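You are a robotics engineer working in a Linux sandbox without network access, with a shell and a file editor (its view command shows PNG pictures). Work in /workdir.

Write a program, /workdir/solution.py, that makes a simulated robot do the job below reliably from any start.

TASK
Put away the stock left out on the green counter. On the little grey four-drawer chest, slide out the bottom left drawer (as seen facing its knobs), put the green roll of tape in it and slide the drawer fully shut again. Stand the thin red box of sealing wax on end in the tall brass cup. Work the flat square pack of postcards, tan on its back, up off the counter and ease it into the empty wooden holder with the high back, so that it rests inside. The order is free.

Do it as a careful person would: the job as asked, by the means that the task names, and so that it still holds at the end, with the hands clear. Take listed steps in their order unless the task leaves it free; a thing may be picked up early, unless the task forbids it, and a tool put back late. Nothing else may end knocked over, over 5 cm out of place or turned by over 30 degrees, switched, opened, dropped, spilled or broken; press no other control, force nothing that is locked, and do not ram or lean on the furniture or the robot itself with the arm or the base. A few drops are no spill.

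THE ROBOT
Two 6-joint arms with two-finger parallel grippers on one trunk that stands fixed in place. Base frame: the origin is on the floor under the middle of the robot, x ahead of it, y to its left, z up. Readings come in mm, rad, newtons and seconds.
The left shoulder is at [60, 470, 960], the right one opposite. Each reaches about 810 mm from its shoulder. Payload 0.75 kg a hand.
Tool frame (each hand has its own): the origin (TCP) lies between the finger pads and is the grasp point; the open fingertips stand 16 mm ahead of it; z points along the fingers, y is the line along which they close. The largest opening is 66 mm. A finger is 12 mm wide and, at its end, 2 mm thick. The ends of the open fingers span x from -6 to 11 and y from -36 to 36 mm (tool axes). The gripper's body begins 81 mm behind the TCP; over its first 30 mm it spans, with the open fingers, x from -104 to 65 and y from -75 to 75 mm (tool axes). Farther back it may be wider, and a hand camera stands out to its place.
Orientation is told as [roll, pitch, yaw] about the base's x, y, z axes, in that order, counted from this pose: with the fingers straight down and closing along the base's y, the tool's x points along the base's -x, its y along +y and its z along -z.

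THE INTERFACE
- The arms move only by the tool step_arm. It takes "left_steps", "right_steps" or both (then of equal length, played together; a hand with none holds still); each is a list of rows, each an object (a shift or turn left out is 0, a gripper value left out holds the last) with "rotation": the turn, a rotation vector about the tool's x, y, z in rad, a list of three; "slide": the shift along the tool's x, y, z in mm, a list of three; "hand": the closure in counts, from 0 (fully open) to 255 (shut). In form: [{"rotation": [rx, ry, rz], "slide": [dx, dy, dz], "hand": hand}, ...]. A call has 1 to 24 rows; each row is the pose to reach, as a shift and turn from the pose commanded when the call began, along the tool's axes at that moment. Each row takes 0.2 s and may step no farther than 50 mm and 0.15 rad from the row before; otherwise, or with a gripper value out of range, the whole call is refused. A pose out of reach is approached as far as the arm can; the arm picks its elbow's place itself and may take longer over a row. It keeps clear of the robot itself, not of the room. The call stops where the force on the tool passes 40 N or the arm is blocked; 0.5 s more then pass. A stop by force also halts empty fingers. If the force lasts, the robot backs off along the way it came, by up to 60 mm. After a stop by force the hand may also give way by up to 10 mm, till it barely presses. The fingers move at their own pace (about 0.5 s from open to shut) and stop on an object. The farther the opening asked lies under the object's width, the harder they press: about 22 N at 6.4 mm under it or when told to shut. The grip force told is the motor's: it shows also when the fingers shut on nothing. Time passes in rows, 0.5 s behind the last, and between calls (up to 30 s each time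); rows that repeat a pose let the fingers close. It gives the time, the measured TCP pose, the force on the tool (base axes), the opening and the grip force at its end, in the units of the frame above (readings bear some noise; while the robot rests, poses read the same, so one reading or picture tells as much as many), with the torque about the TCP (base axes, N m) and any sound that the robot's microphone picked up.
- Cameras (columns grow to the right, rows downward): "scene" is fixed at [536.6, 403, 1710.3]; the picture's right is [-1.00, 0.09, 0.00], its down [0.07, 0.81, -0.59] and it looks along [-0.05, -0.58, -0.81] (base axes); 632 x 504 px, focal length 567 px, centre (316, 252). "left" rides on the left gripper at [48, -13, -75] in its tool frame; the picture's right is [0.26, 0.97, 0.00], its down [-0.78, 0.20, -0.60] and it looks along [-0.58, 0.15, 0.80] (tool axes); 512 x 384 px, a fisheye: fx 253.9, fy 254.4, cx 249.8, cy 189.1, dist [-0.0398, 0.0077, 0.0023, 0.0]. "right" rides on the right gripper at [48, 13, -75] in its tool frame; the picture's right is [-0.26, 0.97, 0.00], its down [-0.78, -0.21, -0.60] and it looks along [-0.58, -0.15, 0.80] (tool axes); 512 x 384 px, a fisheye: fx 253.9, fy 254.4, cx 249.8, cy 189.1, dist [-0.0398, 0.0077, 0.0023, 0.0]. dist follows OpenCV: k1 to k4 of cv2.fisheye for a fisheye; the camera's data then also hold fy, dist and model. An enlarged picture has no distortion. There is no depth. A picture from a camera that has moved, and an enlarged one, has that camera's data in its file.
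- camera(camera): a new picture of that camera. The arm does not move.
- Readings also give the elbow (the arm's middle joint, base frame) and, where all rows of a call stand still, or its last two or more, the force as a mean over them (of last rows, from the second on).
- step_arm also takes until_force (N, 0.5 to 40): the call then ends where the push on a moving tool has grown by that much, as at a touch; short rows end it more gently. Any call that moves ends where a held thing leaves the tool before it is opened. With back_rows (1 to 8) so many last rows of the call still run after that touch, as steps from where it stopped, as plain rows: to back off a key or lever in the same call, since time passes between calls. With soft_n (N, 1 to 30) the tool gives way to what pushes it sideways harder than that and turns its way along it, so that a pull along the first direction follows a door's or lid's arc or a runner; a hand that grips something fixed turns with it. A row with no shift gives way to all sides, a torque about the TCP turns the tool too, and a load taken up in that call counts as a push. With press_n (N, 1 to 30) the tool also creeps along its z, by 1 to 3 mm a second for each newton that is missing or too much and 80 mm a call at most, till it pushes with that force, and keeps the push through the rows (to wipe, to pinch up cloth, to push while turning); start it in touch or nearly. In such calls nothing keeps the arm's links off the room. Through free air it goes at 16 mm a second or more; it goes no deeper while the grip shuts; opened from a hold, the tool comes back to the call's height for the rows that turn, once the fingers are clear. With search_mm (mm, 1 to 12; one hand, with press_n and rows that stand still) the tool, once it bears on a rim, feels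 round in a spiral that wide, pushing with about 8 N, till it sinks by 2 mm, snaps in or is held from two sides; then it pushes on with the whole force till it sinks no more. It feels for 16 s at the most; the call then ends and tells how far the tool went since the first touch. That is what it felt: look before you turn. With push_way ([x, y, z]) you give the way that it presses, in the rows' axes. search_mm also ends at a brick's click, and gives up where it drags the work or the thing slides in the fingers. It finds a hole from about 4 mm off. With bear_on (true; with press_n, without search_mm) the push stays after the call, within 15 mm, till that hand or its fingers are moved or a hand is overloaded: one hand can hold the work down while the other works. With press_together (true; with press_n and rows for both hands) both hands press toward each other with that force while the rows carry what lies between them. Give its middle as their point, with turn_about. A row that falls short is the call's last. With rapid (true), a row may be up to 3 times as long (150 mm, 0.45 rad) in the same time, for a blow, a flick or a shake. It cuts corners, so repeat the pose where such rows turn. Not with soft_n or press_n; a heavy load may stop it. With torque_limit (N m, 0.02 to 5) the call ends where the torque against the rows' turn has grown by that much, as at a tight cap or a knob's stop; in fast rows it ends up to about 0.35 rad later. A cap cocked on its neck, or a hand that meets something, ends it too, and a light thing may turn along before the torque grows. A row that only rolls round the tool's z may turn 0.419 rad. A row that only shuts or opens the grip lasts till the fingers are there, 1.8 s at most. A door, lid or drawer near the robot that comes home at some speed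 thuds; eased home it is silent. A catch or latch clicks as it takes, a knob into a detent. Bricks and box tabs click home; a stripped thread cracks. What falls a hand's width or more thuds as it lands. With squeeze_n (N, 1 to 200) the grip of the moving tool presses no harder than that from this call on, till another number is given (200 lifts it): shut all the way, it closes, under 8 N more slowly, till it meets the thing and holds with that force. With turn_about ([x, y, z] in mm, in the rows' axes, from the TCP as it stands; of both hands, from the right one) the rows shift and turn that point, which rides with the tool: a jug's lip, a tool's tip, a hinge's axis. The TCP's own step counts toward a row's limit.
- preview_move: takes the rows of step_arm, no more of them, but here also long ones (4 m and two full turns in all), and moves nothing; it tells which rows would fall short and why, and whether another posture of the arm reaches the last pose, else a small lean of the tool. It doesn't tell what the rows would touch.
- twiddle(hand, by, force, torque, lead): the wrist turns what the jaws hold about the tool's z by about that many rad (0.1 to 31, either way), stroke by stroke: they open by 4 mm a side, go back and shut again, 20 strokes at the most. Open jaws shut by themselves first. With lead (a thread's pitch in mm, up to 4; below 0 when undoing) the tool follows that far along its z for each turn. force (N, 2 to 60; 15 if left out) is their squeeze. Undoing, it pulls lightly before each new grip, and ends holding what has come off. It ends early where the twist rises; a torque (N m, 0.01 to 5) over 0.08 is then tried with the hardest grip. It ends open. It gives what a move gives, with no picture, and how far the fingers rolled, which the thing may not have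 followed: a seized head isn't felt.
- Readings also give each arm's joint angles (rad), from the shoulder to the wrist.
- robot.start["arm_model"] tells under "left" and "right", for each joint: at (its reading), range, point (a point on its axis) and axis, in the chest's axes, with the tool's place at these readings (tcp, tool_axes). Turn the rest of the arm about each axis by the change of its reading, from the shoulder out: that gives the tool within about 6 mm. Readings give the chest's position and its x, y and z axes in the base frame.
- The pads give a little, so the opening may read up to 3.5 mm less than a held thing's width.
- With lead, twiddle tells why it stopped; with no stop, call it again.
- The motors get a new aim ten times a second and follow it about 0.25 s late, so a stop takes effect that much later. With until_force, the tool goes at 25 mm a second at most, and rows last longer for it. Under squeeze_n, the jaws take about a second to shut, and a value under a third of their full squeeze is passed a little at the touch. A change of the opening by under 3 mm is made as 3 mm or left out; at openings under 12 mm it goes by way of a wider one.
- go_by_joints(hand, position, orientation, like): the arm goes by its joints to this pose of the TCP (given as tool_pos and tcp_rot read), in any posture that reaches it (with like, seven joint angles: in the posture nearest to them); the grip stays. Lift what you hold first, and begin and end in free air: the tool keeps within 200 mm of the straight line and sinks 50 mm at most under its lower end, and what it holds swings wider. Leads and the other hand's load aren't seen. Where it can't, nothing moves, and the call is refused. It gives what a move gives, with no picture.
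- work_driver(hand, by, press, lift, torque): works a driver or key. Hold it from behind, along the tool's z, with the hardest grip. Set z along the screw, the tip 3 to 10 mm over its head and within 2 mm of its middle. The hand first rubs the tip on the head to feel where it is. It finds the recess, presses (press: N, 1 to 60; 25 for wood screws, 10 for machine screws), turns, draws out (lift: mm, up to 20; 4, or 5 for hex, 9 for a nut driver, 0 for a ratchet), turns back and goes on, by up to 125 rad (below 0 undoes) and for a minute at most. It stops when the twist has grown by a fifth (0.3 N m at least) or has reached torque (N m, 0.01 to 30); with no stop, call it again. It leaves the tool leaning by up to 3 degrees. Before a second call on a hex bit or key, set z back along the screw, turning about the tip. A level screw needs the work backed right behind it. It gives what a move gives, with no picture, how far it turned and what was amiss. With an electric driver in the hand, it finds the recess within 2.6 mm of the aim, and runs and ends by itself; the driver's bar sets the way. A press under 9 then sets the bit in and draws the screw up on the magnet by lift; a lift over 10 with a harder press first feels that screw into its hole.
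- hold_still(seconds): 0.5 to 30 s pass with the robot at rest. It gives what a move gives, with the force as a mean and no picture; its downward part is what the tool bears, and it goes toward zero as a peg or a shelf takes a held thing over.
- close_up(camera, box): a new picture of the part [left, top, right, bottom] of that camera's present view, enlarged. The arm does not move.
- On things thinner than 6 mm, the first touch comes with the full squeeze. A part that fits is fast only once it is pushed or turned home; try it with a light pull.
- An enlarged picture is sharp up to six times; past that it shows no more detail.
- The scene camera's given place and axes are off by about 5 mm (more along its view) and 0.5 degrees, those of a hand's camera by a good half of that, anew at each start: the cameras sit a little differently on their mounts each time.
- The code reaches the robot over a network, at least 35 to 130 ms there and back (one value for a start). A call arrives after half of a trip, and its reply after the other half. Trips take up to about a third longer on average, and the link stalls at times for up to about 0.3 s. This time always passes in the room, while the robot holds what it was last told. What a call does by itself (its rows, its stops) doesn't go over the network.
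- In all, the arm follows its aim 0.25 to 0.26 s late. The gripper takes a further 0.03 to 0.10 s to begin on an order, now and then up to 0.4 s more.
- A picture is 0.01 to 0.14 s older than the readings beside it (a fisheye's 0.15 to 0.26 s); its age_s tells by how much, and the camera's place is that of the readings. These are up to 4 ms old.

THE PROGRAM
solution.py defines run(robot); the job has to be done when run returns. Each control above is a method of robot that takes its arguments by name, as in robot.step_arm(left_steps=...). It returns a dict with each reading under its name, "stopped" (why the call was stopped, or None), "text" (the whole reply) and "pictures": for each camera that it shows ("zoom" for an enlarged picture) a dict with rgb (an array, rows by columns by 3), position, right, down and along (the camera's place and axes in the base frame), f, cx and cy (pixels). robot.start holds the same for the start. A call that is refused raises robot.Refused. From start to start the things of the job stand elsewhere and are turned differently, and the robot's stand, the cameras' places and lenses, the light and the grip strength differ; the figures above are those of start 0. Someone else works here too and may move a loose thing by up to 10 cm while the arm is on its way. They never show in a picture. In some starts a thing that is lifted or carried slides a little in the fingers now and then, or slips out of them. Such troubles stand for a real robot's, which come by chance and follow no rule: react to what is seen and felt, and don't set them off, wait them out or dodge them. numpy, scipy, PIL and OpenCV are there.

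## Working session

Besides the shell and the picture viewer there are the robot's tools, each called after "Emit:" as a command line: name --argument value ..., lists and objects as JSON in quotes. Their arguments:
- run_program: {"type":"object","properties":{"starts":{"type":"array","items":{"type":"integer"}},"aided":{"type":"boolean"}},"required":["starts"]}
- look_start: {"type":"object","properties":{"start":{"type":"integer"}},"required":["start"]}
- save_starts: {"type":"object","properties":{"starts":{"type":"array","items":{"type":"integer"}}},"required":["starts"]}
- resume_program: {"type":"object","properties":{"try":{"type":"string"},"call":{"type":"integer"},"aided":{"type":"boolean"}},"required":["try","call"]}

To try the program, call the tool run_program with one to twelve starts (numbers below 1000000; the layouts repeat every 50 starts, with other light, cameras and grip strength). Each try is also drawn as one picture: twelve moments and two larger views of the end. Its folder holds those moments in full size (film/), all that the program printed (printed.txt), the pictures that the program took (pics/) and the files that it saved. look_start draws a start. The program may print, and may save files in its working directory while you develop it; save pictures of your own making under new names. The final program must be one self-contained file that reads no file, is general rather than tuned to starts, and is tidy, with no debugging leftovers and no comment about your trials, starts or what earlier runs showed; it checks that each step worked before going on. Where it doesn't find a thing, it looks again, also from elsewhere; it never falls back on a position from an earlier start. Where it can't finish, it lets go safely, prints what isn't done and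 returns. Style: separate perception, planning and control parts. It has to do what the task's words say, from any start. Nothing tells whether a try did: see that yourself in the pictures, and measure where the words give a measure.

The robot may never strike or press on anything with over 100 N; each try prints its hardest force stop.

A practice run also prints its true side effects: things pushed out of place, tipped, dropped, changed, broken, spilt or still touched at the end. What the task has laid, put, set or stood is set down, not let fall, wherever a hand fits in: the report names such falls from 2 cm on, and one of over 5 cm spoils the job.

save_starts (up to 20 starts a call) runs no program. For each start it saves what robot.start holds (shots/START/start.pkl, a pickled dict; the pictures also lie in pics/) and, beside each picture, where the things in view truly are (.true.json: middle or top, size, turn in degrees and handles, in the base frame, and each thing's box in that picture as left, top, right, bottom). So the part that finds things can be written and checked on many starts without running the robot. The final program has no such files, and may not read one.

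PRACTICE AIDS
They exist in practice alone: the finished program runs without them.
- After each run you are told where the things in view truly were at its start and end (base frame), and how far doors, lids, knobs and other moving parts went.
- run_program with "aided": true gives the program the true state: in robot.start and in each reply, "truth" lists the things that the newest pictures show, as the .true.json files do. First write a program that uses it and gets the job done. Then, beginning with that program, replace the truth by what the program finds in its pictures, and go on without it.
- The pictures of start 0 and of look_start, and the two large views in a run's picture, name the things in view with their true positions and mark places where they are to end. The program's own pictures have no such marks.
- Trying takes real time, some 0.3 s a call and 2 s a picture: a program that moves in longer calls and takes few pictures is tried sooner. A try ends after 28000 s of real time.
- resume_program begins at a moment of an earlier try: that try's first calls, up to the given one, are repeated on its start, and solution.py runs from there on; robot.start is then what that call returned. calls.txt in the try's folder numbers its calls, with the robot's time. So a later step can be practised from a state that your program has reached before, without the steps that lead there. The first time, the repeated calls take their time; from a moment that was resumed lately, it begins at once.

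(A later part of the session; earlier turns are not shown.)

Emit:
run_program --starts '[116,218,142,124,125,126,127,128,129,130,131,132]' --aided true

```text
start 116: the program ran to its end; ended at 397 s after 238 calls; force stops 0; side effects: none; picture: runs/019_start116/film.png
truly, at the start (base frame, mm): third small drawer middle [547.0, 18.0, 888.0], slid to 0.0 (shut 0.0, open 50.0); washi tape roll middle [320.0, 73.0, 867.0], turned 142.0 degrees; third small drawer tray top [547.0, 18.0, 868.0], turned -90.0 degrees; sealing wax box middle [308.0, 262.0, 883.0], turned -24.0 degrees; postcard pack middle [262.0, -159.0, 863.0], turned -90.0 degrees; postcard box top [414.0, -225.0, 865.0], turned 23.0 degrees; brass cup middle [431.0, 69.0, 910.0], turned -43.0 degrees; postcard box middle [414.0, -225.0, 901.0], turned 23.0 degrees; cash key middle [451.0, 397.0, 965.0], slid to -0.0 (shut 0.0, open 3.0); first small drawer middle [547.0, 18.0, 953.0], slid to 0.0 (shut 0.0, open 50.0); second small drawer middle [547.0, -58.0, 953.0], slid to 0.0 (shut 0.0, open 50.0); add key middle [493.0, 397.0, 965.0], slid to -0.0 (shut 0.0, open 3.0); three key middle [451.0, 442.0, 965.0], slid to -0.0 (shut 0.0, open 3.0); small drawer chest middle [550.0, -20.0, 927.0], turned -90.0 degrees; clear key middle [535.0, 397.0, 965.0], slid to -0.0 (shut 0.0, open 3.0); six key middle [493.0, 442.0, 965.0], slid to -0.0 (shut 0.0, open 3.0)
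truly, at the end (base frame, mm): third small drawer middle [556.0, 19.0, 888.0], slid to -0.0 (shut 0.0, open 50.0); sealing wax box middle [441.0, 104.0, 918.0], turned 28.0 degrees; postcard pack middle [400.0, -193.0, 916.0], turned 23.0 degrees; postcard box top [414.0, -225.0, 865.0], turned 23.0 degrees; cash key middle [451.0, 397.0, 965.0], slid to -0.0 (shut 0.0, open 3.0); postcard box middle [414.0, -225.0, 901.0], turned 23.0 degrees; three key middle [451.0, 442.0, 965.0], slid to -0.0 (shut 0.0, open 3.0); two dollar coin middle [372.0, 422.0, 876.0], turned -90.0 degrees; add key middle [493.0, 397.0, 965.0], slid to -0.0 (shut 0.0, open 3.0); two key middle [451.0, 481.0, 965.0], slid to -0.0 (shut 0.0, open 3.0); zero key middle [409.0, 520.0, 965.0], slid to -0.0 (shut 0.0, open 3.0); six key middle [493.0, 442.0, 965.0], slid to -0.0 (shut 0.0, open 3.0); one key middle [451.0, 520.0, 965.0], slid to -0.0 (shut 0.0, open 3.0); clear key middle [535.0, 397.0, 965.0], slid to -0.0 (shut 0.0, open 3.0); brass cup middle [441.0, 101.0, 910.0], turned -44.0 degrees; five key middle [493.0, 481.0, 965.0], slid to -0.0 (shut 0.0, open 3.0)
truly, parts that move: third small drawer slides from 0 (shut) to 50 (open) mm: 0 at the start, 0 to 50 on the way, -0 at the end; cash key slides from 0 (shut) to 3 (open) mm: -0 at the start, -0 to -0 on the way, -0 at the end; first small drawer slides from 0 (shut) to 50 (open) mm: 0 at the start, 0 to 0.4 on the way, 0.4 at the end; second small drawer slides from 0 (shut) to 50 (open) mm: 0 at the start, 0 to 0.2 on the way, 0.2 at the end; add key slides from 0 (shut) to 3 (open) mm: -0 at the start, -0 to -0 on the way, -0 at the end; three key slides from 0 (shut) to 3 (open) mm: -0 at the start, -0 to -0 on the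 way, -0 at the end; clear key slides from 0 (shut) to 3 (open) mm: -0 at the start, -0 to -0 on the way, -0 at the end; six key slides from 0 (shut) to 3 (open) mm: -0 at the start, -0 to -0 on the way, -0 at the end
Setback: the fingers did not meet what they should.

start 218: the program ran to its end; ended at 435 s after 263 calls; force stops 0; side effects: none; picture: runs/019_start218/film.png
truly, at the start (base frame, mm): third small drawer middle [647.0, -32.0, 888.0], slid to 0.0 (shut 0.0, open 50.0); washi tape roll middle [396.0, 96.0, 867.0], turned -140.0 degrees; third small drawer tray top [647.0, -32.0, 868.0], turned -90.0 degrees; sealing wax box middle [563.0, 240.0, 883.0], turned -104.0 degrees; postcard pack middle [362.0, -209.0, 863.0], turned -90.0 degrees; postcard box top [513.0, -289.0, 865.0], turned 117.0 degrees; brass cup middle [513.0, 78.0, 910.0], turned 166.0 degrees; postcard box middle [513.0, -289.0, 901.0], turned 117.0 degrees; second small drawer middle [647.0, -108.0, 953.0], slid to 0.0 (shut 0.0, open 50.0); cash key middle [551.0, 347.0, 965.0], slid to -0.0 (shut 0.0, open 3.0); first small drawer middle [647.0, -32.0, 953.0], slid to 0.0 (shut 0.0, open 50.0); small drawer chest middle [650.0, -70.0, 927.0], turned -90.0 degrees; add key middle [593.0, 347.0, 965.0], slid to -0.0 (shut 0.0, open 3.0); three key middle [551.0, 392.0, 965.0], slid to -0.0 (shut 0.0, open 3.0); fourth small drawer middle [647.0, -108.0, 888.0], slid to 0.0 (shut 0.0, open 50.0)
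truly, at the end (base frame, mm): third small drawer middle [653.0, -30.0, 888.0], slid to 1.9 (shut 0.0, open 50.0); third small drawer tray top [654.0, -30.0, 868.0], turned -93.0 degrees; sealing wax box middle [513.0, 80.0, 918.0], turned 65.0 degrees; brass cup top [513.0, 78.0, 864.0], turned 166.0 degrees; postcard pack middle [482.0, -304.0, 916.0], turned -63.0 degrees; postcard box middle [513.0, -289.0, 901.0], turned 117.0 degrees; cash key middle [551.0, 347.0, 965.0], slid to -0.0 (shut 0.0, open 3.0); zero key middle [509.0, 470.0, 965.0], slid to -0.0 (shut 0.0, open 3.0); three key middle [551.0, 392.0, 965.0], slid to -0.0 (shut 0.0, open 3.0); two key middle [551.0, 431.0, 965.0], slid to -0.0 (shut 0.0, open 3.0); add key middle [593.0, 347.0, 965.0], slid to -0.0 (shut 0.0, open 3.0); one key middle [551.0, 470.0, 965.0], slid to -0.0 (shut 0.0, open 3.0); six key middle [593.0, 392.0, 965.0], slid to -0.0 (shut 0.0, open 3.0); five key middle [593.0, 431.0, 965.0], slid to -0.0 (shut 0.0, open 3.0); cash drawer middle [533.0, 469.0, 889.0], slid to 0.0 (shut 0.0, open 170.0); brass cup middle [513.0, 78.0, 910.0], turned 166.0 degrees
truly, parts that move: third small drawer slides from 0 (shut) to 50 (open) mm: 0 at the start, 0 to 50 on the way, 1.9 at the end; second small drawer slides from 0 (shut) to 50 (open) mm: 0 at the start, 0 to 0 on the way, 0 at the end; cash key slides from 0 (shut) to 3 (open) mm: -0 at the start, -0 to -0 on the way, -0 at the end; first small drawer slides from 0 (shut) to 50 (open) mm: 0 at the start, 0 to 0.1 on the way, 0.1 at the end; add key slides from 0 (shut) to 3 (open) mm: -0 at the start, -0 to -0 on the way, -0 at the end; three key slides from 0 (shut) to 3 (open) mm: -0 at the start, -0 to -0 on the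 way, -0 at the end; fourth small drawer slides from 0 (shut) to 50 (open) mm: 0 at the start, 0 to 0 on the way, 0 at the end; two key slides from 0 (shut) to 3 (open) mm: -0 at the start, -0 to -0 on the way, -0 at the end

start 142: the program ran to its end; ended at 332 s after 190 calls; force stops 0; side effects: none; picture: runs/019_start142/film.png
truly, at the start (base frame, mm): third small drawer middle [547.0, 18.0, 888.0], slid to 0.0 (shut 0.0, open 50.0); washi tape roll middle [316.0, 141.0, 867.0], turned 12.0 degrees; third small drawer tray top [547.0, 18.0, 868.0], turned -90.0 degrees; sealing wax box middle [293.0, 283.0, 883.0], turned -27.0 degrees; brass cup top [555.0, 203.0, 864.0], turned -177.0 degrees; postcard pack middle [262.0, -159.0, 863.0], turned -90.0 degrees; postcard box top [418.0, -122.0, 865.0], turned -13.0 degrees; postcard box middle [418.0, -122.0, 901.0], turned -13.0 degrees; cash key middle [451.0, 397.0, 965.0], slid to -0.0 (shut 0.0, open 3.0); second small drawer middle [547.0, -58.0, 953.0], slid to 0.0 (shut 0.0, open 50.0); add key middle [493.0, 397.0, 965.0], slid to -0.0 (shut 0.0, open 3.0); three key middle [451.0, 442.0, 965.0], slid to -0.0 (shut 0.0, open 3.0); first small drawer middle [547.0, 18.0, 953.0], slid to 0.0 (shut 0.0, open 50.0); brass cup middle [555.0, 203.0, 910.0], turned -177.0 degrees; small drawer chest middle [550.0, -20.0, 927.0], turned -90.0 degrees; clear key middle [535.0, 397.0, 965.0], slid to -0.0 (shut 0.0, open 3.0)
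truly, at the end (base frame, mm): third small drawer middle [550.0, 19.0, 888.0], slid to -0.0 (shut 0.0, open 50.0); sealing wax box middle [555.0, 201.0, 918.0], turned 49.0 degrees; postcard pack middle [426.0, -89.0, 916.0], turned -13.0 degrees; postcard box top [418.0, -122.0, 865.0], turned -13.0 degrees; cash key middle [451.0, 397.0, 965.0], slid to -0.0 (shut 0.0, open 3.0); three key middle [451.0, 442.0, 965.0], slid to -0.0 (shut 0.0, open 3.0); two dollar coin middle [372.0, 422.0, 876.0], turned -90.0 degrees; add key middle [493.0, 397.0, 965.0], slid to -0.0 (shut 0.0, open 3.0); two key middle [451.0, 481.0, 965.0], slid to -0.0 (shut 0.0, open 3.0); zero key middle [409.0, 520.0, 965.0], slid to -0.0 (shut 0.0, open 3.0); clear key middle [535.0, 397.0, 965.0], slid to -0.0 (shut 0.0, open 3.0); one key middle [451.0, 520.0, 965.0], slid to -0.0 (shut 0.0, open 3.0); postcard box middle [418.0, -122.0, 901.0], turned -13.0 degrees; five key middle [493.0, 481.0, 965.0], slid to -0.0 (shut 0.0, open 3.0); four key middle [493.0, 520.0, 965.0], slid to -0.0 (shut 0.0, open 3.0); cash drawer middle [433.0, 519.0, 889.0], slid to 0.0 (shut 0.0, open 170.0)
truly, parts that move: third small drawer slides from 0 (shut) to 50 (open) mm: 0 at the start, 0 to 50 on the way, -0 at the end; cash key slides from 0 (shut) to 3 (open) mm: -0 at the start, -0 to -0 on the way, -0 at the end; second small drawer slides from 0 (shut) to 50 (open) mm: 0 at the start, 0 to 0 on the way, 0 at the end; add key slides from 0 (shut) to 3 (open) mm: -0 at the start, -0 to -0 on the way, -0 at the end; three key slides from 0 (shut) to 3 (open) mm: -0 at the start, -0 to -0 on the way, -0 at the end; first small drawer slides from 0 (shut) to 50 (open) mm: 0 at the start,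 0 to 0 on the way, 0 at the end; clear key slides from 0 (shut) to 3 (open) mm: -0 at the start, -0 to -0 on the way, -0 at the end; five key slides from 0 (shut) to 3 (open) mm: -0 at the start, -0 to -0 on the way, -0 at the end

start 124: the program ran to its end; ended at 444 s after 250 calls; force stops 0; side effects: none; picture: runs/019_start124/film.png
truly, at the start (base frame, mm): washi tape roll middle [311.0, 44.0, 867.0], turned 72.0 degrees; sealing wax box middle [351.0, 154.0, 883.0], turned 12.0 degrees; postcard pack middle [262.0, -159.0, 863.0], turned -90.0 degrees; postcard box top [421.0, -238.0, 865.0], turned 73.0 degrees; cash key middle [451.0, 397.0, 965.0], slid to -0.0 (shut 0.0, open 3.0); postcard box middle [421.0, -238.0, 901.0], turned 73.0 degrees; brass cup middle [517.0, 229.0, 910.0], turned 162.0 degrees; second small drawer middle [547.0, -58.0, 953.0], slid to 0.0 (shut 0.0, open 50.0); add key middle [493.0, 397.0, 965.0], slid to -0.0 (shut 0.0, open 3.0); first small drawer middle [547.0, 18.0, 953.0], slid to 0.0 (shut 0.0, open 50.0); small drawer chest middle [550.0, -20.0, 927.0], turned -90.0 degrees; fourth small drawer middle [547.0, -58.0, 888.0], slid to 0.0 (shut 0.0, open 50.0); six key middle [493.0, 442.0, 965.0], slid to -0.0 (shut 0.0, open 3.0); spray bottle trigger middle [643.0, -200.0, 1085.0], turned to -0.0 degrees (shut 0.0, open 20.0); five key middle [493.0, 481.0, 965.0], slid to -0.0 (shut 0.0, open 3.0); zero key middle [409.0, 520.0, 965.0], slid to -0.0 (shut 0.0, open 3.0)
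truly, at the end (base frame, mm): third small drawer middle [552.0, 19.0, 888.0], slid to -0.0 (shut 0.0, open 50.0); sealing wax box middle [515.0, 231.0, 918.0], turned -106.0 degrees; postcard pack middle [389.0, -229.0, 915.0], turned 73.0 degrees; postcard box top [421.0, -238.0, 865.0], turned 73.0 degrees; cash key middle [451.0, 397.0, 965.0], slid to -0.0 (shut 0.0, open 3.0); postcard box middle [421.0, -238.0, 901.0], turned 73.0 degrees; three key middle [451.0, 442.0, 965.0], slid to -0.0 (shut 0.0, open 3.0); two dollar coin middle [372.0, 422.0, 876.0], turned -90.0 degrees; add key middle [493.0, 397.0, 965.0], slid to -0.0 (shut 0.0, open 3.0); two key middle [451.0, 481.0, 965.0], slid to -0.0 (shut 0.0, open 3.0); zero key middle [409.0, 520.0, 965.0], slid to -0.0 (shut 0.0, open 3.0); one key middle [451.0, 520.0, 965.0], slid to -0.0 (shut 0.0, open 3.0); five key middle [493.0, 481.0, 965.0], slid to -0.0 (shut 0.0, open 3.0); brass cup middle [517.0, 229.0, 910.0], turned 162.0 degrees; four key middle [493.0, 520.0, 965.0], slid to -0.0 (shut 0.0, open 3.0); cash drawer middle [433.0, 519.0, 889.0], slid to 0.0 (shut 0.0, open 170.0)
truly, parts that move: cash key slides from 0 (shut) to 3 (open) mm: -0 at the start, -0 to -0 on the way, -0 at the end; second small drawer slides from 0 (shut) to 50 (open) mm: 0 at the start, 0 to 0.2 on the way, 0.2 at the end; add key slides from 0 (shut) to 3 (open) mm: -0 at the start, -0 to -0 on the way, -0 at the end; first small drawer slides from 0 (shut) to 50 (open) mm: 0 at the start, 0 to 0.4 on the way, 0.4 at the end; fourth small drawer slides from 0 (shut) to 50 (open) mm: 0 at the start, 0 to 0.1 on the way, 0.1 at the end; six key slides from 0 (shut) to 3 (open) mm: -0 at the start, -0 to -0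 on the way, -0 at the end; spray bottle trigger turns from 0 (shut) to 20 (open) degrees: -0 at the start, -0 to -0 on the way, -0 at the end; five key slides from 0 (shut) to 3 (open) mm: -0 at the start, -0 to -0 on the way, -0 at the end
Setback: the right arm was stopped: out of reach.
Setback: the right arm was stopped: out of reach.

start 125: the program ran to its end; ended at 380 s after 210 calls; force stops 0; side effects: none; picture: runs/019_start125/film.png
truly, at the start (base frame, mm): third small drawer middle [547.0, -32.0, 888.0], slid to 0.0 (shut 0.0, open 50.0); washi tape roll middle [360.0, 45.0, 867.0], turned 162.0 degrees; sealing wax box middle [287.0, 224.0, 883.0], turned 34.0 degrees; brass cup top [411.0, 194.0, 864.0], turned 80.0 degrees; postcard pack middle [262.0, -209.0, 863.0], turned -90.0 degrees; postcard box top [532.0, -299.0, 865.0], turned -115.0 degrees; brass cup middle [411.0, 194.0, 910.0], turned 80.0 degrees; second small drawer middle [547.0, -108.0, 953.0], slid to 0.0 (shut 0.0, open 50.0); first small drawer middle [547.0, -32.0, 953.0], slid to 0.0 (shut 0.0, open 50.0); cash key middle [451.0, 347.0, 965.0], slid to -0.0 (shut 0.0, open 3.0); small drawer chest middle [550.0, -70.0, 927.0], turned -90.0 degrees; spray bottle trigger middle [643.0, -250.0, 1085.0], turned to -0.0 degrees (shut 0.0, open 20.0); fourth small drawer middle [547.0, -108.0, 888.0], slid to 0.0 (shut 0.0, open 50.0); add key middle [493.0, 347.0, 965.0], slid to -0.0 (shut 0.0, open 3.0); postcard box middle [532.0, -299.0, 901.0], turned -115.0 degrees; three key middle [451.0, 392.0, 965.0], slid to -0.0 (shut 0.0, open 3.0)
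truly, at the end (base frame, mm): third small drawer middle [548.0, -32.0, 888.0], slid to -0.0 (shut 0.0, open 50.0); sealing wax box middle [412.0, 195.0, 918.0], turned -107.0 degrees; brass cup top [411.0, 194.0, 864.0], turned 80.0 degrees; postcard pack middle [563.0, -314.0, 915.0], turned -115.0 degrees; postcard box top [532.0, -299.0, 865.0], turned -114.0 degrees; cash key middle [451.0, 347.0, 965.0], slid to -0.0 (shut 0.0, open 3.0); three key middle [451.0, 392.0, 965.0], slid to -0.0 (shut 0.0, open 3.0); two dollar coin middle [372.0, 372.0, 876.0], turned -90.0 degrees; zero key middle [409.0, 470.0, 965.0], slid to -0.0 (shut 0.0, open 3.0); brass cup middle [411.0, 194.0, 910.0], turned 80.0 degrees; two key middle [451.0, 431.0, 965.0], slid to -0.0 (shut 0.0, open 3.0); add key middle [493.0, 347.0, 965.0], slid to -0.0 (shut 0.0, open 3.0); six key middle [493.0, 392.0, 965.0], slid to -0.0 (shut 0.0, open 3.0); one key middle [451.0, 470.0, 965.0], slid to -0.0 (shut 0.0, open 3.0); five key middle [493.0, 431.0, 965.0], slid to -0.0 (shut 0.0, open 3.0); clear key middle [535.0, 347.0, 965.0], slid to -0.0 (shut 0.0, open 3.0)
truly, parts that move: third small drawer slides from 0 (shut) to 50 (open) mm: 0 at the start, 0 to 50 on the way, -0 at the end; second small drawer slides from 0 (shut) to 50 (open) mm: 0 at the start, 0 to 0 on the way, 0 at the end; first small drawer slides from 0 (shut) to 50 (open) mm: 0 at the start, 0 to 0 on the way, 0 at the end; cash key slides from 0 (shut) to 3 (open) mm: -0 at the start, -0 to -0 on the way, -0 at the end; spray bottle trigger turns from 0 (shut) to 20 (open) degrees: -0 at the start, -0 to -0 on the way, -0 at the end; fourth small drawer slides from 0 (shut) to 50 (open) mm: 0 at the start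, 0 to 0 on the way, 0 at the end; add key slides from 0 (shut) to 3 (open) mm: -0 at the start, -0 to -0 on the way, -0 at the end; three key slides from 0 (shut) to 3 (open) mm: -0 at the start, -0 to -0 on the way, -0 at the end

start 126: the program ran to its end; ended at 412 s after 225 calls; force stops 0; side effects: none; picture: runs/019_start126/film.png
truly, at the start (base frame, mm): third small drawer middle [597.0, -32.0, 888.0], slid to 0.0 (shut 0.0, open 50.0); washi tape roll middle [322.0, 68.0, 867.0], turned -56.0 degrees; third small drawer tray top [597.0, -32.0, 868.0], turned -90.0 degrees; sealing wax box middle [374.0, 120.0, 883.0], turned 90.0 degrees; postcard pack middle [312.0, -209.0, 863.0], turned -90.0 degrees; postcard box top [579.0, -247.0, 865.0], turned -109.0 degrees; brass cup middle [534.0, 148.0, 910.0], turned -113.0 degrees; cash key middle [501.0, 347.0, 965.0], slid to -0.0 (shut 0.0, open 3.0); second small drawer middle [597.0, -108.0, 953.0], slid to 0.0 (shut 0.0, open 50.0); first small drawer middle [597.0, -32.0, 953.0], slid to 0.0 (shut 0.0, open 50.0); add key middle [543.0, 347.0, 965.0], slid to -0.0 (shut 0.0, open 3.0); three key middle [501.0, 392.0, 965.0], slid to -0.0 (shut 0.0, open 3.0); small drawer chest middle [600.0, -70.0, 927.0], turned -90.0 degrees; fourth small drawer middle [597.0, -108.0, 888.0], slid to 0.0 (shut 0.0, open 50.0); six key middle [543.0, 392.0, 965.0], slid to -0.0 (shut 0.0, open 3.0); postcard box middle [579.0, -247.0, 901.0], turned -109.0 degrees
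truly, at the end (base frame, mm): third small drawer middle [597.0, -32.0, 888.0], slid to -0.0 (shut 0.0, open 50.0); third small drawer tray top [598.0, -32.0, 868.0], turned -90.0 degrees; sealing wax box middle [533.0, 149.0, 918.0], turned -125.0 degrees; postcard pack middle [610.0, -261.0, 915.0], turned -109.0 degrees; postcard box top [579.0, -247.0, 865.0], turned -109.0 degrees; cash key middle [501.0, 347.0, 965.0], slid to -0.0 (shut 0.0, open 3.0); three key middle [501.0, 392.0, 965.0], slid to -0.0 (shut 0.0, open 3.0); zero key middle [459.0, 470.0, 965.0], slid to -0.0 (shut 0.0, open 3.0); two key middle [501.0, 431.0, 965.0], slid to -0.0 (shut 0.0, open 3.0); add key middle [543.0, 347.0, 965.0], slid to -0.0 (shut 0.0, open 3.0); one key middle [501.0, 470.0, 965.0], slid to -0.0 (shut 0.0, open 3.0); six key middle [543.0, 392.0, 965.0], slid to -0.0 (shut 0.0, open 3.0); five key middle [543.0, 431.0, 965.0], slid to -0.0 (shut 0.0, open 3.0); cash drawer middle [483.0, 469.0, 889.0], slid to 0.0 (shut 0.0, open 170.0); clear key middle [585.0, 347.0, 965.0], slid to -0.0 (shut 0.0, open 3.0); four key middle [543.0, 470.0, 965.0], slid to -0.0 (shut 0.0, open 3.0)
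truly, parts that move: third small drawer slides from 0 (shut) to 50 (open) mm: 0 at the start, 0 to 50 on the way, -0 at the end; cash key slides from 0 (shut) to 3 (open) mm: -0 at the start, -0 to -0 on the way, -0 at the end; second small drawer slides from 0 (shut) to 50 (open) mm: 0 at the start, 0 to 0 on the way, 0 at the end; first small drawer slides from 0 (shut) to 50 (open) mm: 0 at the start, 0 to 0 on the way, 0 at the end; add key slides from 0 (shut) to 3 (open) mm: -0 at the start, -0 to -0 on the way, -0 at the end; three key slides from 0 (shut) to 3 (open) mm: -0 at the start, -0 to -0 on the way, -0 at the end; fourth small drawer slides from 0 (shut) to 50 (open) mm: 0 at the start, 0 to 0 on the way, 0 at the end; six key slides from 0 (shut) to 3 (open) mm: -0 at the start, -0 to -0 on the way, -0 at the end
Setback: the tape has moved.

start 127: the program ran to its end; ended at 331 s after 195 calls; force stops 0; side effects: none; picture: runs/019_start127/film.png
truly, at the start (base frame, mm): third small drawer middle [547.0, -32.0, 888.0], slid to 0.0 (shut 0.0, open 50.0); washi tape roll middle [273.0, 45.0, 867.0], turned 27.0 degrees; sealing wax box middle [381.0, 22.0, 883.0], turned -141.0 degrees; brass cup top [520.0, 226.0, 864.0], turned 151.0 degrees; postcard pack middle [262.0, -209.0, 863.0], turned -90.0 degrees; postcard box top [536.0, -268.0, 865.0], turned 169.0 degrees; second small drawer middle [547.0, -108.0, 953.0], slid to 0.0 (shut 0.0, open 50.0); first small drawer middle [547.0, -32.0, 953.0], slid to 0.0 (shut 0.0, open 50.0); small drawer chest middle [550.0, -70.0, 927.0], turned -90.0 degrees; cash key middle [451.0, 347.0, 965.0], slid to -0.0 (shut 0.0, open 3.0); spray bottle trigger middle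 [643.0, -250.0, 1085.0], turned to -0.0 degrees (shut 0.0, open 20.0); fourth small drawer middle [547.0, -108.0, 888.0], slid to 0.0 (shut 0.0, open 50.0); postcard box middle [536.0, -268.0, 901.0], turned 169.0 degrees; brass cup middle [520.0, 226.0, 910.0], turned 151.0 degrees; add key middle [493.0, 347.0, 965.0], slid to -0.0 (shut 0.0, open 3.0); three key middle [451.0, 392.0, 965.0], slid to -0.0 (shut 0.0, open 3.0)
truly, at the end (base frame, mm): sealing wax box middle [518.0, 224.0, 918.0], turned 86.0 degrees; brass cup top [520.0, 226.0, 864.0], turned 151.0 degrees; postcard pack middle [527.0, -303.0, 916.0], turned 169.0 degrees; postcard box top [536.0, -269.0, 865.0], turned 169.0 degrees; cash key middle [451.0, 347.0, 965.0], slid to -0.0 (shut 0.0, open 3.0); three key middle [451.0, 392.0, 965.0], slid to -0.0 (shut 0.0, open 3.0); two dollar coin middle [372.0, 372.0, 876.0], turned -90.0 degrees; zero key middle [409.0, 470.0, 965.0], slid to -0.0 (shut 0.0, open 3.0); two key middle [451.0, 431.0, 965.0], slid to -0.0 (shut 0.0, open 3.0); add key middle [493.0, 347.0, 965.0], slid to -0.0 (shut 0.0, open 3.0); one key middle [451.0, 470.0, 965.0], slid to -0.0 (shut 0.0, open 3.0); clear key middle [535.0, 347.0, 965.0], slid to -0.0 (shut 0.0, open 3.0); four key middle [493.0, 470.0, 965.0], slid to -0.0 (shut 0.0, open 3.0); cash drawer middle [433.0, 469.0, 889.0], slid to 0.0 (shut 0.0, open 170.0); brass cup middle [520.0, 226.0, 910.0], turned 151.0 degrees; postcard box middle [536.0, -269.0, 901.0], turned 169.0 degrees
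truly, parts that move: third small drawer slides from 0 (shut) to 50 (open) mm: 0 at the start, 0 to 50 on the way, -0 at the end; second small drawer slides from 0 (shut) to 50 (open) mm: 0 at the start, 0 to 0 on the way, 0 at the end; first small drawer slides from 0 (shut) to 50 (open) mm: 0 at the start, 0 to 0 on the way, 0 at the end; cash key slides from 0 (shut) to 3 (open) mm: -0 at the start, -0 to -0 on the way, -0 at the end; spray bottle trigger turns from 0 (shut) to 20 (open) degrees: -0 at the start, -0 to -0 on the way, -0 at the end; fourth small drawer slides from 0 (shut) to 50 (open) mm: 0 at the start, 0 to 0 on the way, 0 at the end; add key slides from 0 (shut) to 3 (open) mm: -0 at the start, -0 to -0 on the way, -0 at the end; three key slides from 0 (shut) to 3 (open) mm: -0 at the start, -0 to -0 on the way, -0 at the end

start 128: the program ran to its end; ended at 357 s after 215 calls; force stops 0; side effects: none; picture: runs/019_start128/film.png
truly, at the start (base frame, mm): third small drawer middle [547.0, -32.0, 888.0], slid to 0.0 (shut 0.0, open 50.0); washi tape roll middle [281.0, 60.0, 867.0], turned 119.0 degrees; sealing wax box middle [475.0, 212.0, 883.0], turned 113.0 degrees; brass cup top [593.0, 77.0, 864.0], turned -93.0 degrees; postcard pack middle [262.0, -209.0, 863.0], turned -90.0 degrees; postcard box top [521.0, -316.0, 865.0], turned -84.0 degrees; second small drawer middle [547.0, -108.0, 953.0], slid to 0.0 (shut 0.0, open 50.0); first small drawer middle [547.0, -32.0, 953.0], slid to 0.0 (shut 0.0, open 50.0); small drawer chest middle [550.0, -70.0, 927.0], turned -90.0 degrees; spray bottle trigger middle [643.0, -250.0, 1085.0], turned to -0.0 degrees (shut 0.0, open 20.0); fourth small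 drawer middle [547.0, -108.0, 888.0], slid to 0.0 (shut 0.0, open 50.0); postcard box middle [521.0, -316.0, 901.0], turned -84.0 degrees; add key middle [493.0, 347.0, 965.0], slid to -0.0 (shut 0.0, open 3.0); three key middle [451.0, 392.0, 965.0], slid to -0.0 (shut 0.0, open 3.0); clear key middle [535.0, 347.0, 965.0], slid to -0.0 (shut 0.0, open 3.0); brass cup middle [593.0, 77.0, 910.0], turned -93.0 degrees
truly, at the end (base frame, mm): sealing wax box middle [592.0, 75.0, 918.0], turned -144.0 degrees; brass cup top [593.0, 77.0, 864.0], turned -93.0 degrees; postcard pack middle [555.0, -311.0, 915.0], turned 96.0 degrees; postcard box top [521.0, -316.0, 865.0], turned -84.0 degrees; cash key middle [451.0, 347.0, 965.0], slid to -0.0 (shut 0.0, open 3.0); two dollar coin middle [372.0, 372.0, 876.0], turned -90.0 degrees; zero key middle [409.0, 470.0, 965.0], slid to -0.0 (shut 0.0, open 3.0); two key middle [451.0, 431.0, 965.0], slid to -0.0 (shut 0.0, open 3.0); add key middle [493.0, 347.0, 965.0], slid to -0.0 (shut 0.0, open 3.0); one key middle [451.0, 470.0, 965.0], slid to -0.0 (shut 0.0, open 3.0); clear key middle [535.0, 347.0, 965.0], slid to -0.0 (shut 0.0, open 3.0); cash drawer middle [433.0, 469.0, 889.0], slid to 0.0 (shut 0.0, open 170.0); postcard box middle [521.0, -316.0, 901.0], turned -84.0 degrees; cash register middle [500.0, 470.0, 960.0], turned -90.0 degrees; second small drawer middle [547.0, -104.0, 953.0], slid to 0.0 (shut 0.0, open 50.0); desk lamp middle [501.0, -510.0, 1088.0], turned -90.0 degrees
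truly, parts that move: third small drawer slides from 0 (shut) to 50 (open) mm: 0 at the start, 0 to 49 on the way, -0 at the end; second small drawer slides from 0 (shut) to 50 (open) mm: 0 at the start, 0 to 0 on the way, 0 at the end; first small drawer slides from 0 (shut) to 50 (open) mm: 0 at the start, 0 to 0 on the way, 0 at the end; spray bottle trigger turns from 0 (shut) to 20 (open) degrees: -0 at the start, -0 to -0 on the way, -0 at the end; fourth small drawer slides from 0 (shut) to 50 (open) mm: 0 at the start, 0 to 0 on the way, 0 at the end; add key slides from 0 (shut) to 3 (open) mm: -0 at the start, -0 to -0 on the way, -0 at the end; three key slides from 0 (shut) to 3 (open) mm: -0 at the start, -0 to -0 on the way, -0 at the end; clear key slides from 0 (shut) to 3 (open) mm: -0 at the start, -0 to -0 on the way, -0 at the end
Setback: the drawer has not slid all the way.

start 129: the program ran to its end; ended at 338 s after 193 calls; force stops 0; side effects: none; picture: runs/019_start129/film.png
truly, at the start (base frame, mm): third small drawer middle [547.0, -32.0, 888.0], slid to 0.0 (shut 0.0, open 50.0); washi tape roll middle [302.0, 4.0, 867.0], turned 156.0 degrees; third small drawer tray top [547.0, -32.0, 868.0], turned -90.0 degrees; sealing wax box middle [367.0, 114.0, 883.0], turned 78.0 degrees; postcard pack middle [262.0, -209.0, 863.0], turned -90.0 degrees; postcard box top [422.0, -258.0, 865.0], turned 55.0 degrees; postcard box middle [422.0, -258.0, 901.0], turned 55.0 degrees; second small drawer middle [547.0, -108.0, 953.0], slid to 0.0 (shut 0.0, open 50.0); first small drawer middle [547.0, -32.0, 953.0], slid to 0.0 (shut 0.0, open 50.0); small drawer chest middle [550.0, -70.0, 927.0], turned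 -90.0 degrees; spray bottle trigger middle [643.0, -250.0, 1085.0], turned to -0.0 degrees (shut 0.0, open 20.0); fourth small drawer middle [547.0, -108.0, 888.0], slid to 0.0 (shut 0.0, open 50.0); cash key middle [451.0, 347.0, 965.0], slid to -0.0 (shut 0.0, open 3.0); brass cup middle [547.0, 208.0, 910.0], turned -51.0 degrees; add key middle [493.0, 347.0, 965.0], slid to -0.0 (shut 0.0, open 3.0); clear key middle [535.0, 347.0, 965.0], slid to -0.0 (shut 0.0, open 3.0)
truly, at the end (base frame, mm): third small drawer middle [551.0, -31.0, 888.0], slid to -0.0 (shut 0.0, open 50.0); sealing wax box middle [548.0, 207.0, 918.0], turned -93.0 degrees; postcard pack middle [393.0, -239.0, 916.0], turned 55.0 degrees; postcard box top [422.0, -258.0, 865.0], turned 55.0 degrees; cash key middle [451.0, 347.0, 965.0], slid to -0.0 (shut 0.0, open 3.0); postcard box middle [422.0, -258.0, 901.0], turned 55.0 degrees; two dollar coin middle [372.0, 372.0, 876.0], turned -90.0 degrees; zero key middle [409.0, 470.0, 965.0], slid to -0.0 (shut 0.0, open 3.0); two key middle [451.0, 431.0, 965.0], slid to -0.0 (shut 0.0, open 3.0); add key middle [493.0, 347.0, 965.0], slid to -0.0 (shut 0.0, open 3.0); one key middle [451.0, 470.0, 965.0], slid to -0.0 (shut 0.0, open 3.0); clear key middle [535.0, 347.0, 965.0], slid to -0.0 (shut 0.0, open 3.0); four key middle [493.0, 470.0, 965.0], slid to -0.0 (shut 0.0, open 3.0); cash drawer middle [433.0, 469.0, 889.0], slid to 0.0 (shut 0.0, open 170.0); cash register middle [500.0, 470.0, 960.0], turned -90.0 degrees; brass cup middle [547.0, 208.0, 910.0], turned -51.0 degrees
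truly, parts that move: third small drawer slides from 0 (shut) to 50 (open) mm: 0 at the start, 0 to 50 on the way, -0 at the end; second small drawer slides from 0 (shut) to 50 (open) mm: 0 at the start, 0 to 0.2 on the way, 0.2 at the end; first small drawer slides from 0 (shut) to 50 (open) mm: 0 at the start, 0 to 0.2 on the way, 0.2 at the end; spray bottle trigger turns from 0 (shut) to 20 (open) degrees: -0 at the start, -0 to -0 on the way, -0 at the end; fourth small drawer slides from 0 (shut) to 50 (open) mm: 0 at the start, 0 to 0.2 on the way, 0.2 at the end; cash key slides from 0 (shut) to 3 (open) mm: -0 at the start, -0 to -0 on the way, -0 at the end; add key slides from 0 (shut) to 3 (open) mm: -0 at the start, -0 to -0 on the way, -0 at the end; clear key slides from 0 (shut) to 3 (open) mm: -0 at the start, -0 to -0 on the way, -0 at the end

start 130: the program ran to its end; ended at 350 s after 209 calls; force stops 0; side effects: none; picture: runs/019_start130/film.png
truly, at the start (base frame, mm): third small drawer middle [547.0, 18.0, 888.0], slid to 0.0 (shut 0.0, open 50.0); washi tape roll middle [391.0, 76.0, 867.0], turned 134.0 degrees; third small drawer tray top [547.0, 18.0, 868.0], turned -90.0 degrees; sealing wax box middle [410.0, 210.0, 883.0], turned 59.0 degrees; postcard pack middle [262.0, -159.0, 863.0], turned -90.0 degrees; postcard box top [409.0, -246.0, 865.0], turned -127.0 degrees; second small drawer middle [547.0, -58.0, 953.0], slid to 0.0 (shut 0.0, open 50.0); postcard box middle [409.0, -246.0, 901.0], turned -127.0 degrees; first small drawer middle [547.0, 18.0, 953.0], slid to 0.0 (shut 0.0, open 50.0); small drawer chest middle [550.0, -20.0, 927.0], turned -90.0 degrees; fourth small drawer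 middle [547.0, -58.0, 888.0], slid to 0.0 (shut 0.0, open 50.0); cash key middle [451.0, 397.0, 965.0], slid to -0.0 (shut 0.0, open 3.0); spray bottle trigger middle [643.0, -200.0, 1085.0], turned to -0.0 degrees (shut 0.0, open 20.0); add key middle [493.0, 397.0, 965.0], slid to -0.0 (shut 0.0, open 3.0); three key middle [451.0, 442.0, 965.0], slid to -0.0 (shut 0.0, open 3.0); brass cup middle [601.0, 148.0, 910.0], turned -70.0 degrees
truly, at the end (base frame, mm): third small drawer middle [546.0, 18.0, 888.0], slid to -0.0 (shut 0.0, open 50.0); sealing wax box middle [599.0, 151.0, 918.0], turned -135.0 degrees; postcard pack middle [437.0, -267.0, 916.0], turned -127.0 degrees; postcard box top [409.0, -246.0, 865.0], turned -127.0 degrees; cash key middle [451.0, 397.0, 965.0], slid to -0.0 (shut 0.0, open 3.0); postcard box middle [409.0, -246.0, 901.0], turned -127.0 degrees; three key middle [451.0, 442.0, 965.0], slid to -0.0 (shut 0.0, open 3.0); two dollar coin middle [372.0, 422.0, 876.0], turned -90.0 degrees; add key middle [493.0, 397.0, 965.0], slid to -0.0 (shut 0.0, open 3.0); two key middle [451.0, 481.0, 965.0], slid to -0.0 (shut 0.0, open 3.0); zero key middle [409.0, 520.0, 965.0], slid to -0.0 (shut 0.0, open 3.0); six key middle [493.0, 442.0, 965.0], slid to -0.0 (shut 0.0, open 3.0); clear key middle [535.0, 397.0, 965.0], slid to -0.0 (shut 0.0, open 3.0); one key middle [451.0, 520.0, 965.0], slid to -0.0 (shut 0.0, open 3.0); five key middle [493.0, 481.0, 965.0], slid to -0.0 (shut 0.0, open 3.0); nine key middle [535.0, 442.0, 965.0], slid to -0.0 (shut 0.0, open 3.0)
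truly, parts that move: third small drawer slides from 0 (shut) to 50 (open) mm: 0 at the start, 0 to 50 on the way, -0 at the end; second small drawer slides from 0 (shut) to 50 (open) mm: 0 at the start, 0 to 0 on the way, 0 at the end; first small drawer slides from 0 (shut) to 50 (open) mm: 0 at the start, 0 to 0 on the way, 0 at the end; fourth small drawer slides from 0 (shut) to 50 (open) mm: 0 at the start, 0 to 0 on the way, 0 at the end; cash key slides from 0 (shut) to 3 (open) mm: -0 at the start, -0 to -0 on the way, -0 at the end; spray bottle trigger turns from 0 (shut) to 20 (open) degrees: -0 at the start, -0 to -0 on the way, -0 at the end; add key slides from 0 (shut) to 3 (open) mm: -0 at the start, -0 to -0 on the way, -0 at the end; three key slides from 0 (shut) to 3 (open) mm: -0 at the start, -0 to -0 on the way, -0 at the end

start 131: the program ran to its end; ended at 490 s after 268 calls; force stops 0; side effects: none; picture: runs/019_start131/film.png
truly, at the start (base frame, mm): third small drawer middle [547.0, 18.0, 888.0], slid to 0.0 (shut 0.0, open 50.0); washi tape roll middle [368.0, 59.0, 867.0], turned 14.0 degrees; third small drawer tray top [547.0, 18.0, 868.0], turned -90.0 degrees; sealing wax box middle [256.0, 167.0, 883.0], turned 154.0 degrees; postcard pack middle [262.0, -159.0, 863.0], turned -90.0 degrees; postcard box top [422.0, -133.0, 865.0], turned 111.0 degrees; postcard box middle [422.0, -133.0, 901.0], turned 111.0 degrees; second small drawer middle [547.0, -58.0, 953.0], slid to 0.0 (shut 0.0, open 50.0); first small drawer middle [547.0, 18.0, 953.0], slid to 0.0 (shut 0.0, open 50.0); small drawer chest middle [550.0, -20.0, 927.0], turned -90.0 degrees; fourth small drawer middle [547.0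, -58.0, 888.0], slid to 0.0 (shut 0.0, open 50.0); brass cup middle [544.0, 149.0, 910.0], turned 14.0 degrees; cash key middle [451.0, 397.0, 965.0], slid to -0.0 (shut 0.0, open 3.0); spray bottle trigger middle [643.0, -200.0, 1085.0], turned to -0.0 degrees (shut 0.0, open 20.0); add key middle [493.0, 397.0, 965.0], slid to -0.0 (shut 0.0, open 3.0); six key middle [493.0, 442.0, 965.0], slid to -0.0 (shut 0.0, open 3.0)
truly, at the end (base frame, mm): third small drawer middle [547.0, 18.0, 888.0], slid to 0.0 (shut 0.0, open 50.0); washi tape roll middle [375.0, 49.0, 868.0], turned 18.0 degrees; sealing wax box middle [348.0, 57.0, 880.0], turned -180.0 degrees; postcard pack middle [388.0, -140.0, 916.0], turned 111.0 degrees; postcard box top [422.0, -133.0, 865.0], turned 111.0 degrees; cash key middle [451.0, 397.0, 965.0], slid to -0.0 (shut 0.0, open 3.0); three key middle [451.0, 442.0, 965.0], slid to -0.0 (shut 0.0, open 3.0); add key middle [493.0, 397.0, 965.0], slid to -0.0 (shut 0.0, open 3.0); zero key middle [409.0, 520.0, 965.0], slid to -0.0 (shut 0.0, open 3.0); six key middle [493.0, 442.0, 965.0], slid to -0.0 (shut 0.0, open 3.0); postcard box middle [422.0, -133.0, 901.0], turned 111.0 degrees; clear key middle [535.0, 397.0, 965.0], slid to -0.0 (shut 0.0, open 3.0); five key middle [493.0, 481.0, 965.0], slid to -0.0 (shut 0.0, open 3.0); nine key middle [535.0, 442.0, 965.0], slid to -0.0 (shut 0.0, open 3.0); cash drawer middle [433.0, 519.0, 889.0], slid to 0.0 (shut 0.0, open 170.0); eight key middle [535.0, 481.0, 965.0], slid to -0.0 (shut 0.0, open 3.0)
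truly, parts that move: third small drawer slides from 0 (shut) to 50 (open) mm: 0 at the start, 0 to 0 on the way, 0 at the end; second small drawer slides from 0 (shut) to 50 (open) mm: 0 at the start, 0 to 0 on the way, 0 at the end; first small drawer slides from 0 (shut) to 50 (open) mm: 0 at the start, 0 to 0 on the way, 0 at the end; fourth small drawer slides from 0 (shut) to 50 (open) mm: 0 at the start, 0 to 0 on the way, 0 at the end; cash key slides from 0 (shut) to 3 (open) mm: -0 at the start, -0 to -0 on the way, -0 at the end; spray bottle trigger turns from 0 (shut) to 20 (open) degrees: -0 at the start, -0 to -0 on the way, -0 at the end; add key slides from 0 (shut) to 3 (open) mm: -0 at the start, -0 to -0 on the way, -0 at the end; six key slides from 0 (shut) to 3 (open) mm: -0 at the start, -0 to -0 on the way, -0 at the end
Setback: the left arm was stopped: stopped in row 8 (left hand): the held thing left the tool; the commanded pose is now the measured one.
Setback: the wax is not to be seen.
Setback: the tape is not to be seen.
Setback: the wax is not to be seen.
Setback: the tape is not to be seen.
Not done: the wax in the cup.
Not done: the tape in the drawer.

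start 132: the program ran to its end; ended at 563 s after 293 calls; force stops 0; side effects: none; picture: runs/019_start132/film.png
truly, at the start (base frame, mm): third small drawer middle [547.0, 18.0, 888.0], slid to 0.0 (shut 0.0, open 50.0); washi tape roll middle [258.0, 106.0, 867.0], turned 4.0 degrees; third small drawer tray top [547.0, 18.0, 868.0], turned -90.0 degrees; sealing wax box middle [420.0, 246.0, 883.0], turned -78.0 degrees; postcard pack middle [262.0, -159.0, 863.0], turned -90.0 degrees; postcard box top [406.0, -213.0, 865.0], turned -174.0 degrees; brass cup middle [495.0, 129.0, 910.0], turned -29.0 degrees; postcard box middle [406.0, -213.0, 901.0], turned -174.0 degrees; cash key middle [451.0, 397.0, 965.0], slid to -0.0 (shut 0.0, open 3.0); first small drawer middle [547.0, 18.0, 953.0], slid to 0.0 (shut 0.0, open 50.0); second small drawer middle [547.0, -58.0, 953.0], slid to 0.0 (shut 0.0, open 50.0); three key middle [451.0, 442.0, 965.0], slid to -0.0 (shut 0.0, open 3.0); clear key middle [535.0, 397.0, 965.0], slid to -0.0 (shut 0.0, open 3.0); small drawer chest middle [550.0, -20.0, 927.0], turned -90.0 degrees; six key middle [493.0, 442.0, 965.0], slid to -0.0 (shut 0.0, open 3.0); fourth small drawer middle [547.0, -58.0, 888.0], slid to 0.0 (shut 0.0, open 50.0)
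truly, at the end (base frame, mm): third small drawer middle [547.0, 18.0, 888.0], slid to -0.0 (shut 0.0, open 50.0); sealing wax box middle [495.0, 129.0, 918.0], turned 35.0 degrees; brass cup top [495.0, 129.0, 864.0], turned -29.0 degrees; postcard pack middle [401.0, -246.0, 917.0], turned 59.0 degrees; postcard box top [399.0, -235.0, 865.0], turned -158.0 degrees; cash key middle [451.0, 397.0, 965.0], slid to -0.0 (shut 0.0, open 3.0); postcard box middle [399.0, -235.0, 901.0], turned -158.0 degrees; three key middle [451.0, 442.0, 965.0], slid to -0.0 (shut 0.0, open 3.0); add key middle [493.0, 397.0, 965.0], slid to -0.0 (shut 0.0, open 3.0); six key middle [493.0, 442.0, 965.0], slid to -0.0 (shut 0.0, open 3.0); clear key middle [535.0, 397.0, 965.0], slid to -0.0 (shut 0.0, open 3.0); five key middle [493.0, 481.0, 965.0], slid to -0.0 (shut 0.0, open 3.0); nine key middle [535.0, 442.0, 965.0], slid to -0.0 (shut 0.0, open 3.0); brass cup middle [495.0, 129.0, 910.0], turned -29.0 degrees; desk lamp middle [501.0, -460.0, 1088.0], turned -90.0 degrees; cash drawer middle [433.0, 519.0, 889.0], slid to 0.0 (shut 0.0, open 170.0)
truly, parts that move: third small drawer slides from 0 (shut) to 50 (open) mm: 0 at the start, 0 to 50 on the way, -0 at the end; cash key slides from 0 (shut) to 3 (open) mm: -0 at the start, -0 to -0 on the way, -0 at the end; first small drawer slides from 0 (shut) to 50 (open) mm: 0 at the start, 0 to 0.1 on the way, 0.1 at the end; second small drawer slides from 0 (shut) to 50 (open) mm: 0 at the start, 0 to 0.1 on the way, 0.1 at the end; three key slides from 0 (shut) to 3 (open) mm: -0 at the start, -0 to -0 on the way, -0 at the end; clear key slides from 0 (shut) to 3 (open) mm: -0 at the start, -0 to -0 on the way,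 -0 at the end; six key slides from 0 (shut) to 3 (open) mm: -0 at the start, -0 to -0 on the way, -0 at the end; fourth small drawer slides from 0 (shut) to 50 (open) mm: 0 at the start, 0 to 0.1 on the way, 0.1 at the end
Setback: the right arm was stopped: stopped in row 10 (right hand): the held thing left the tool; the commanded pose is now the measured one.
Setback: the pack is not to be seen.
Setback: the pack is not to be seen.
Not done: the postcards in the holder.
```

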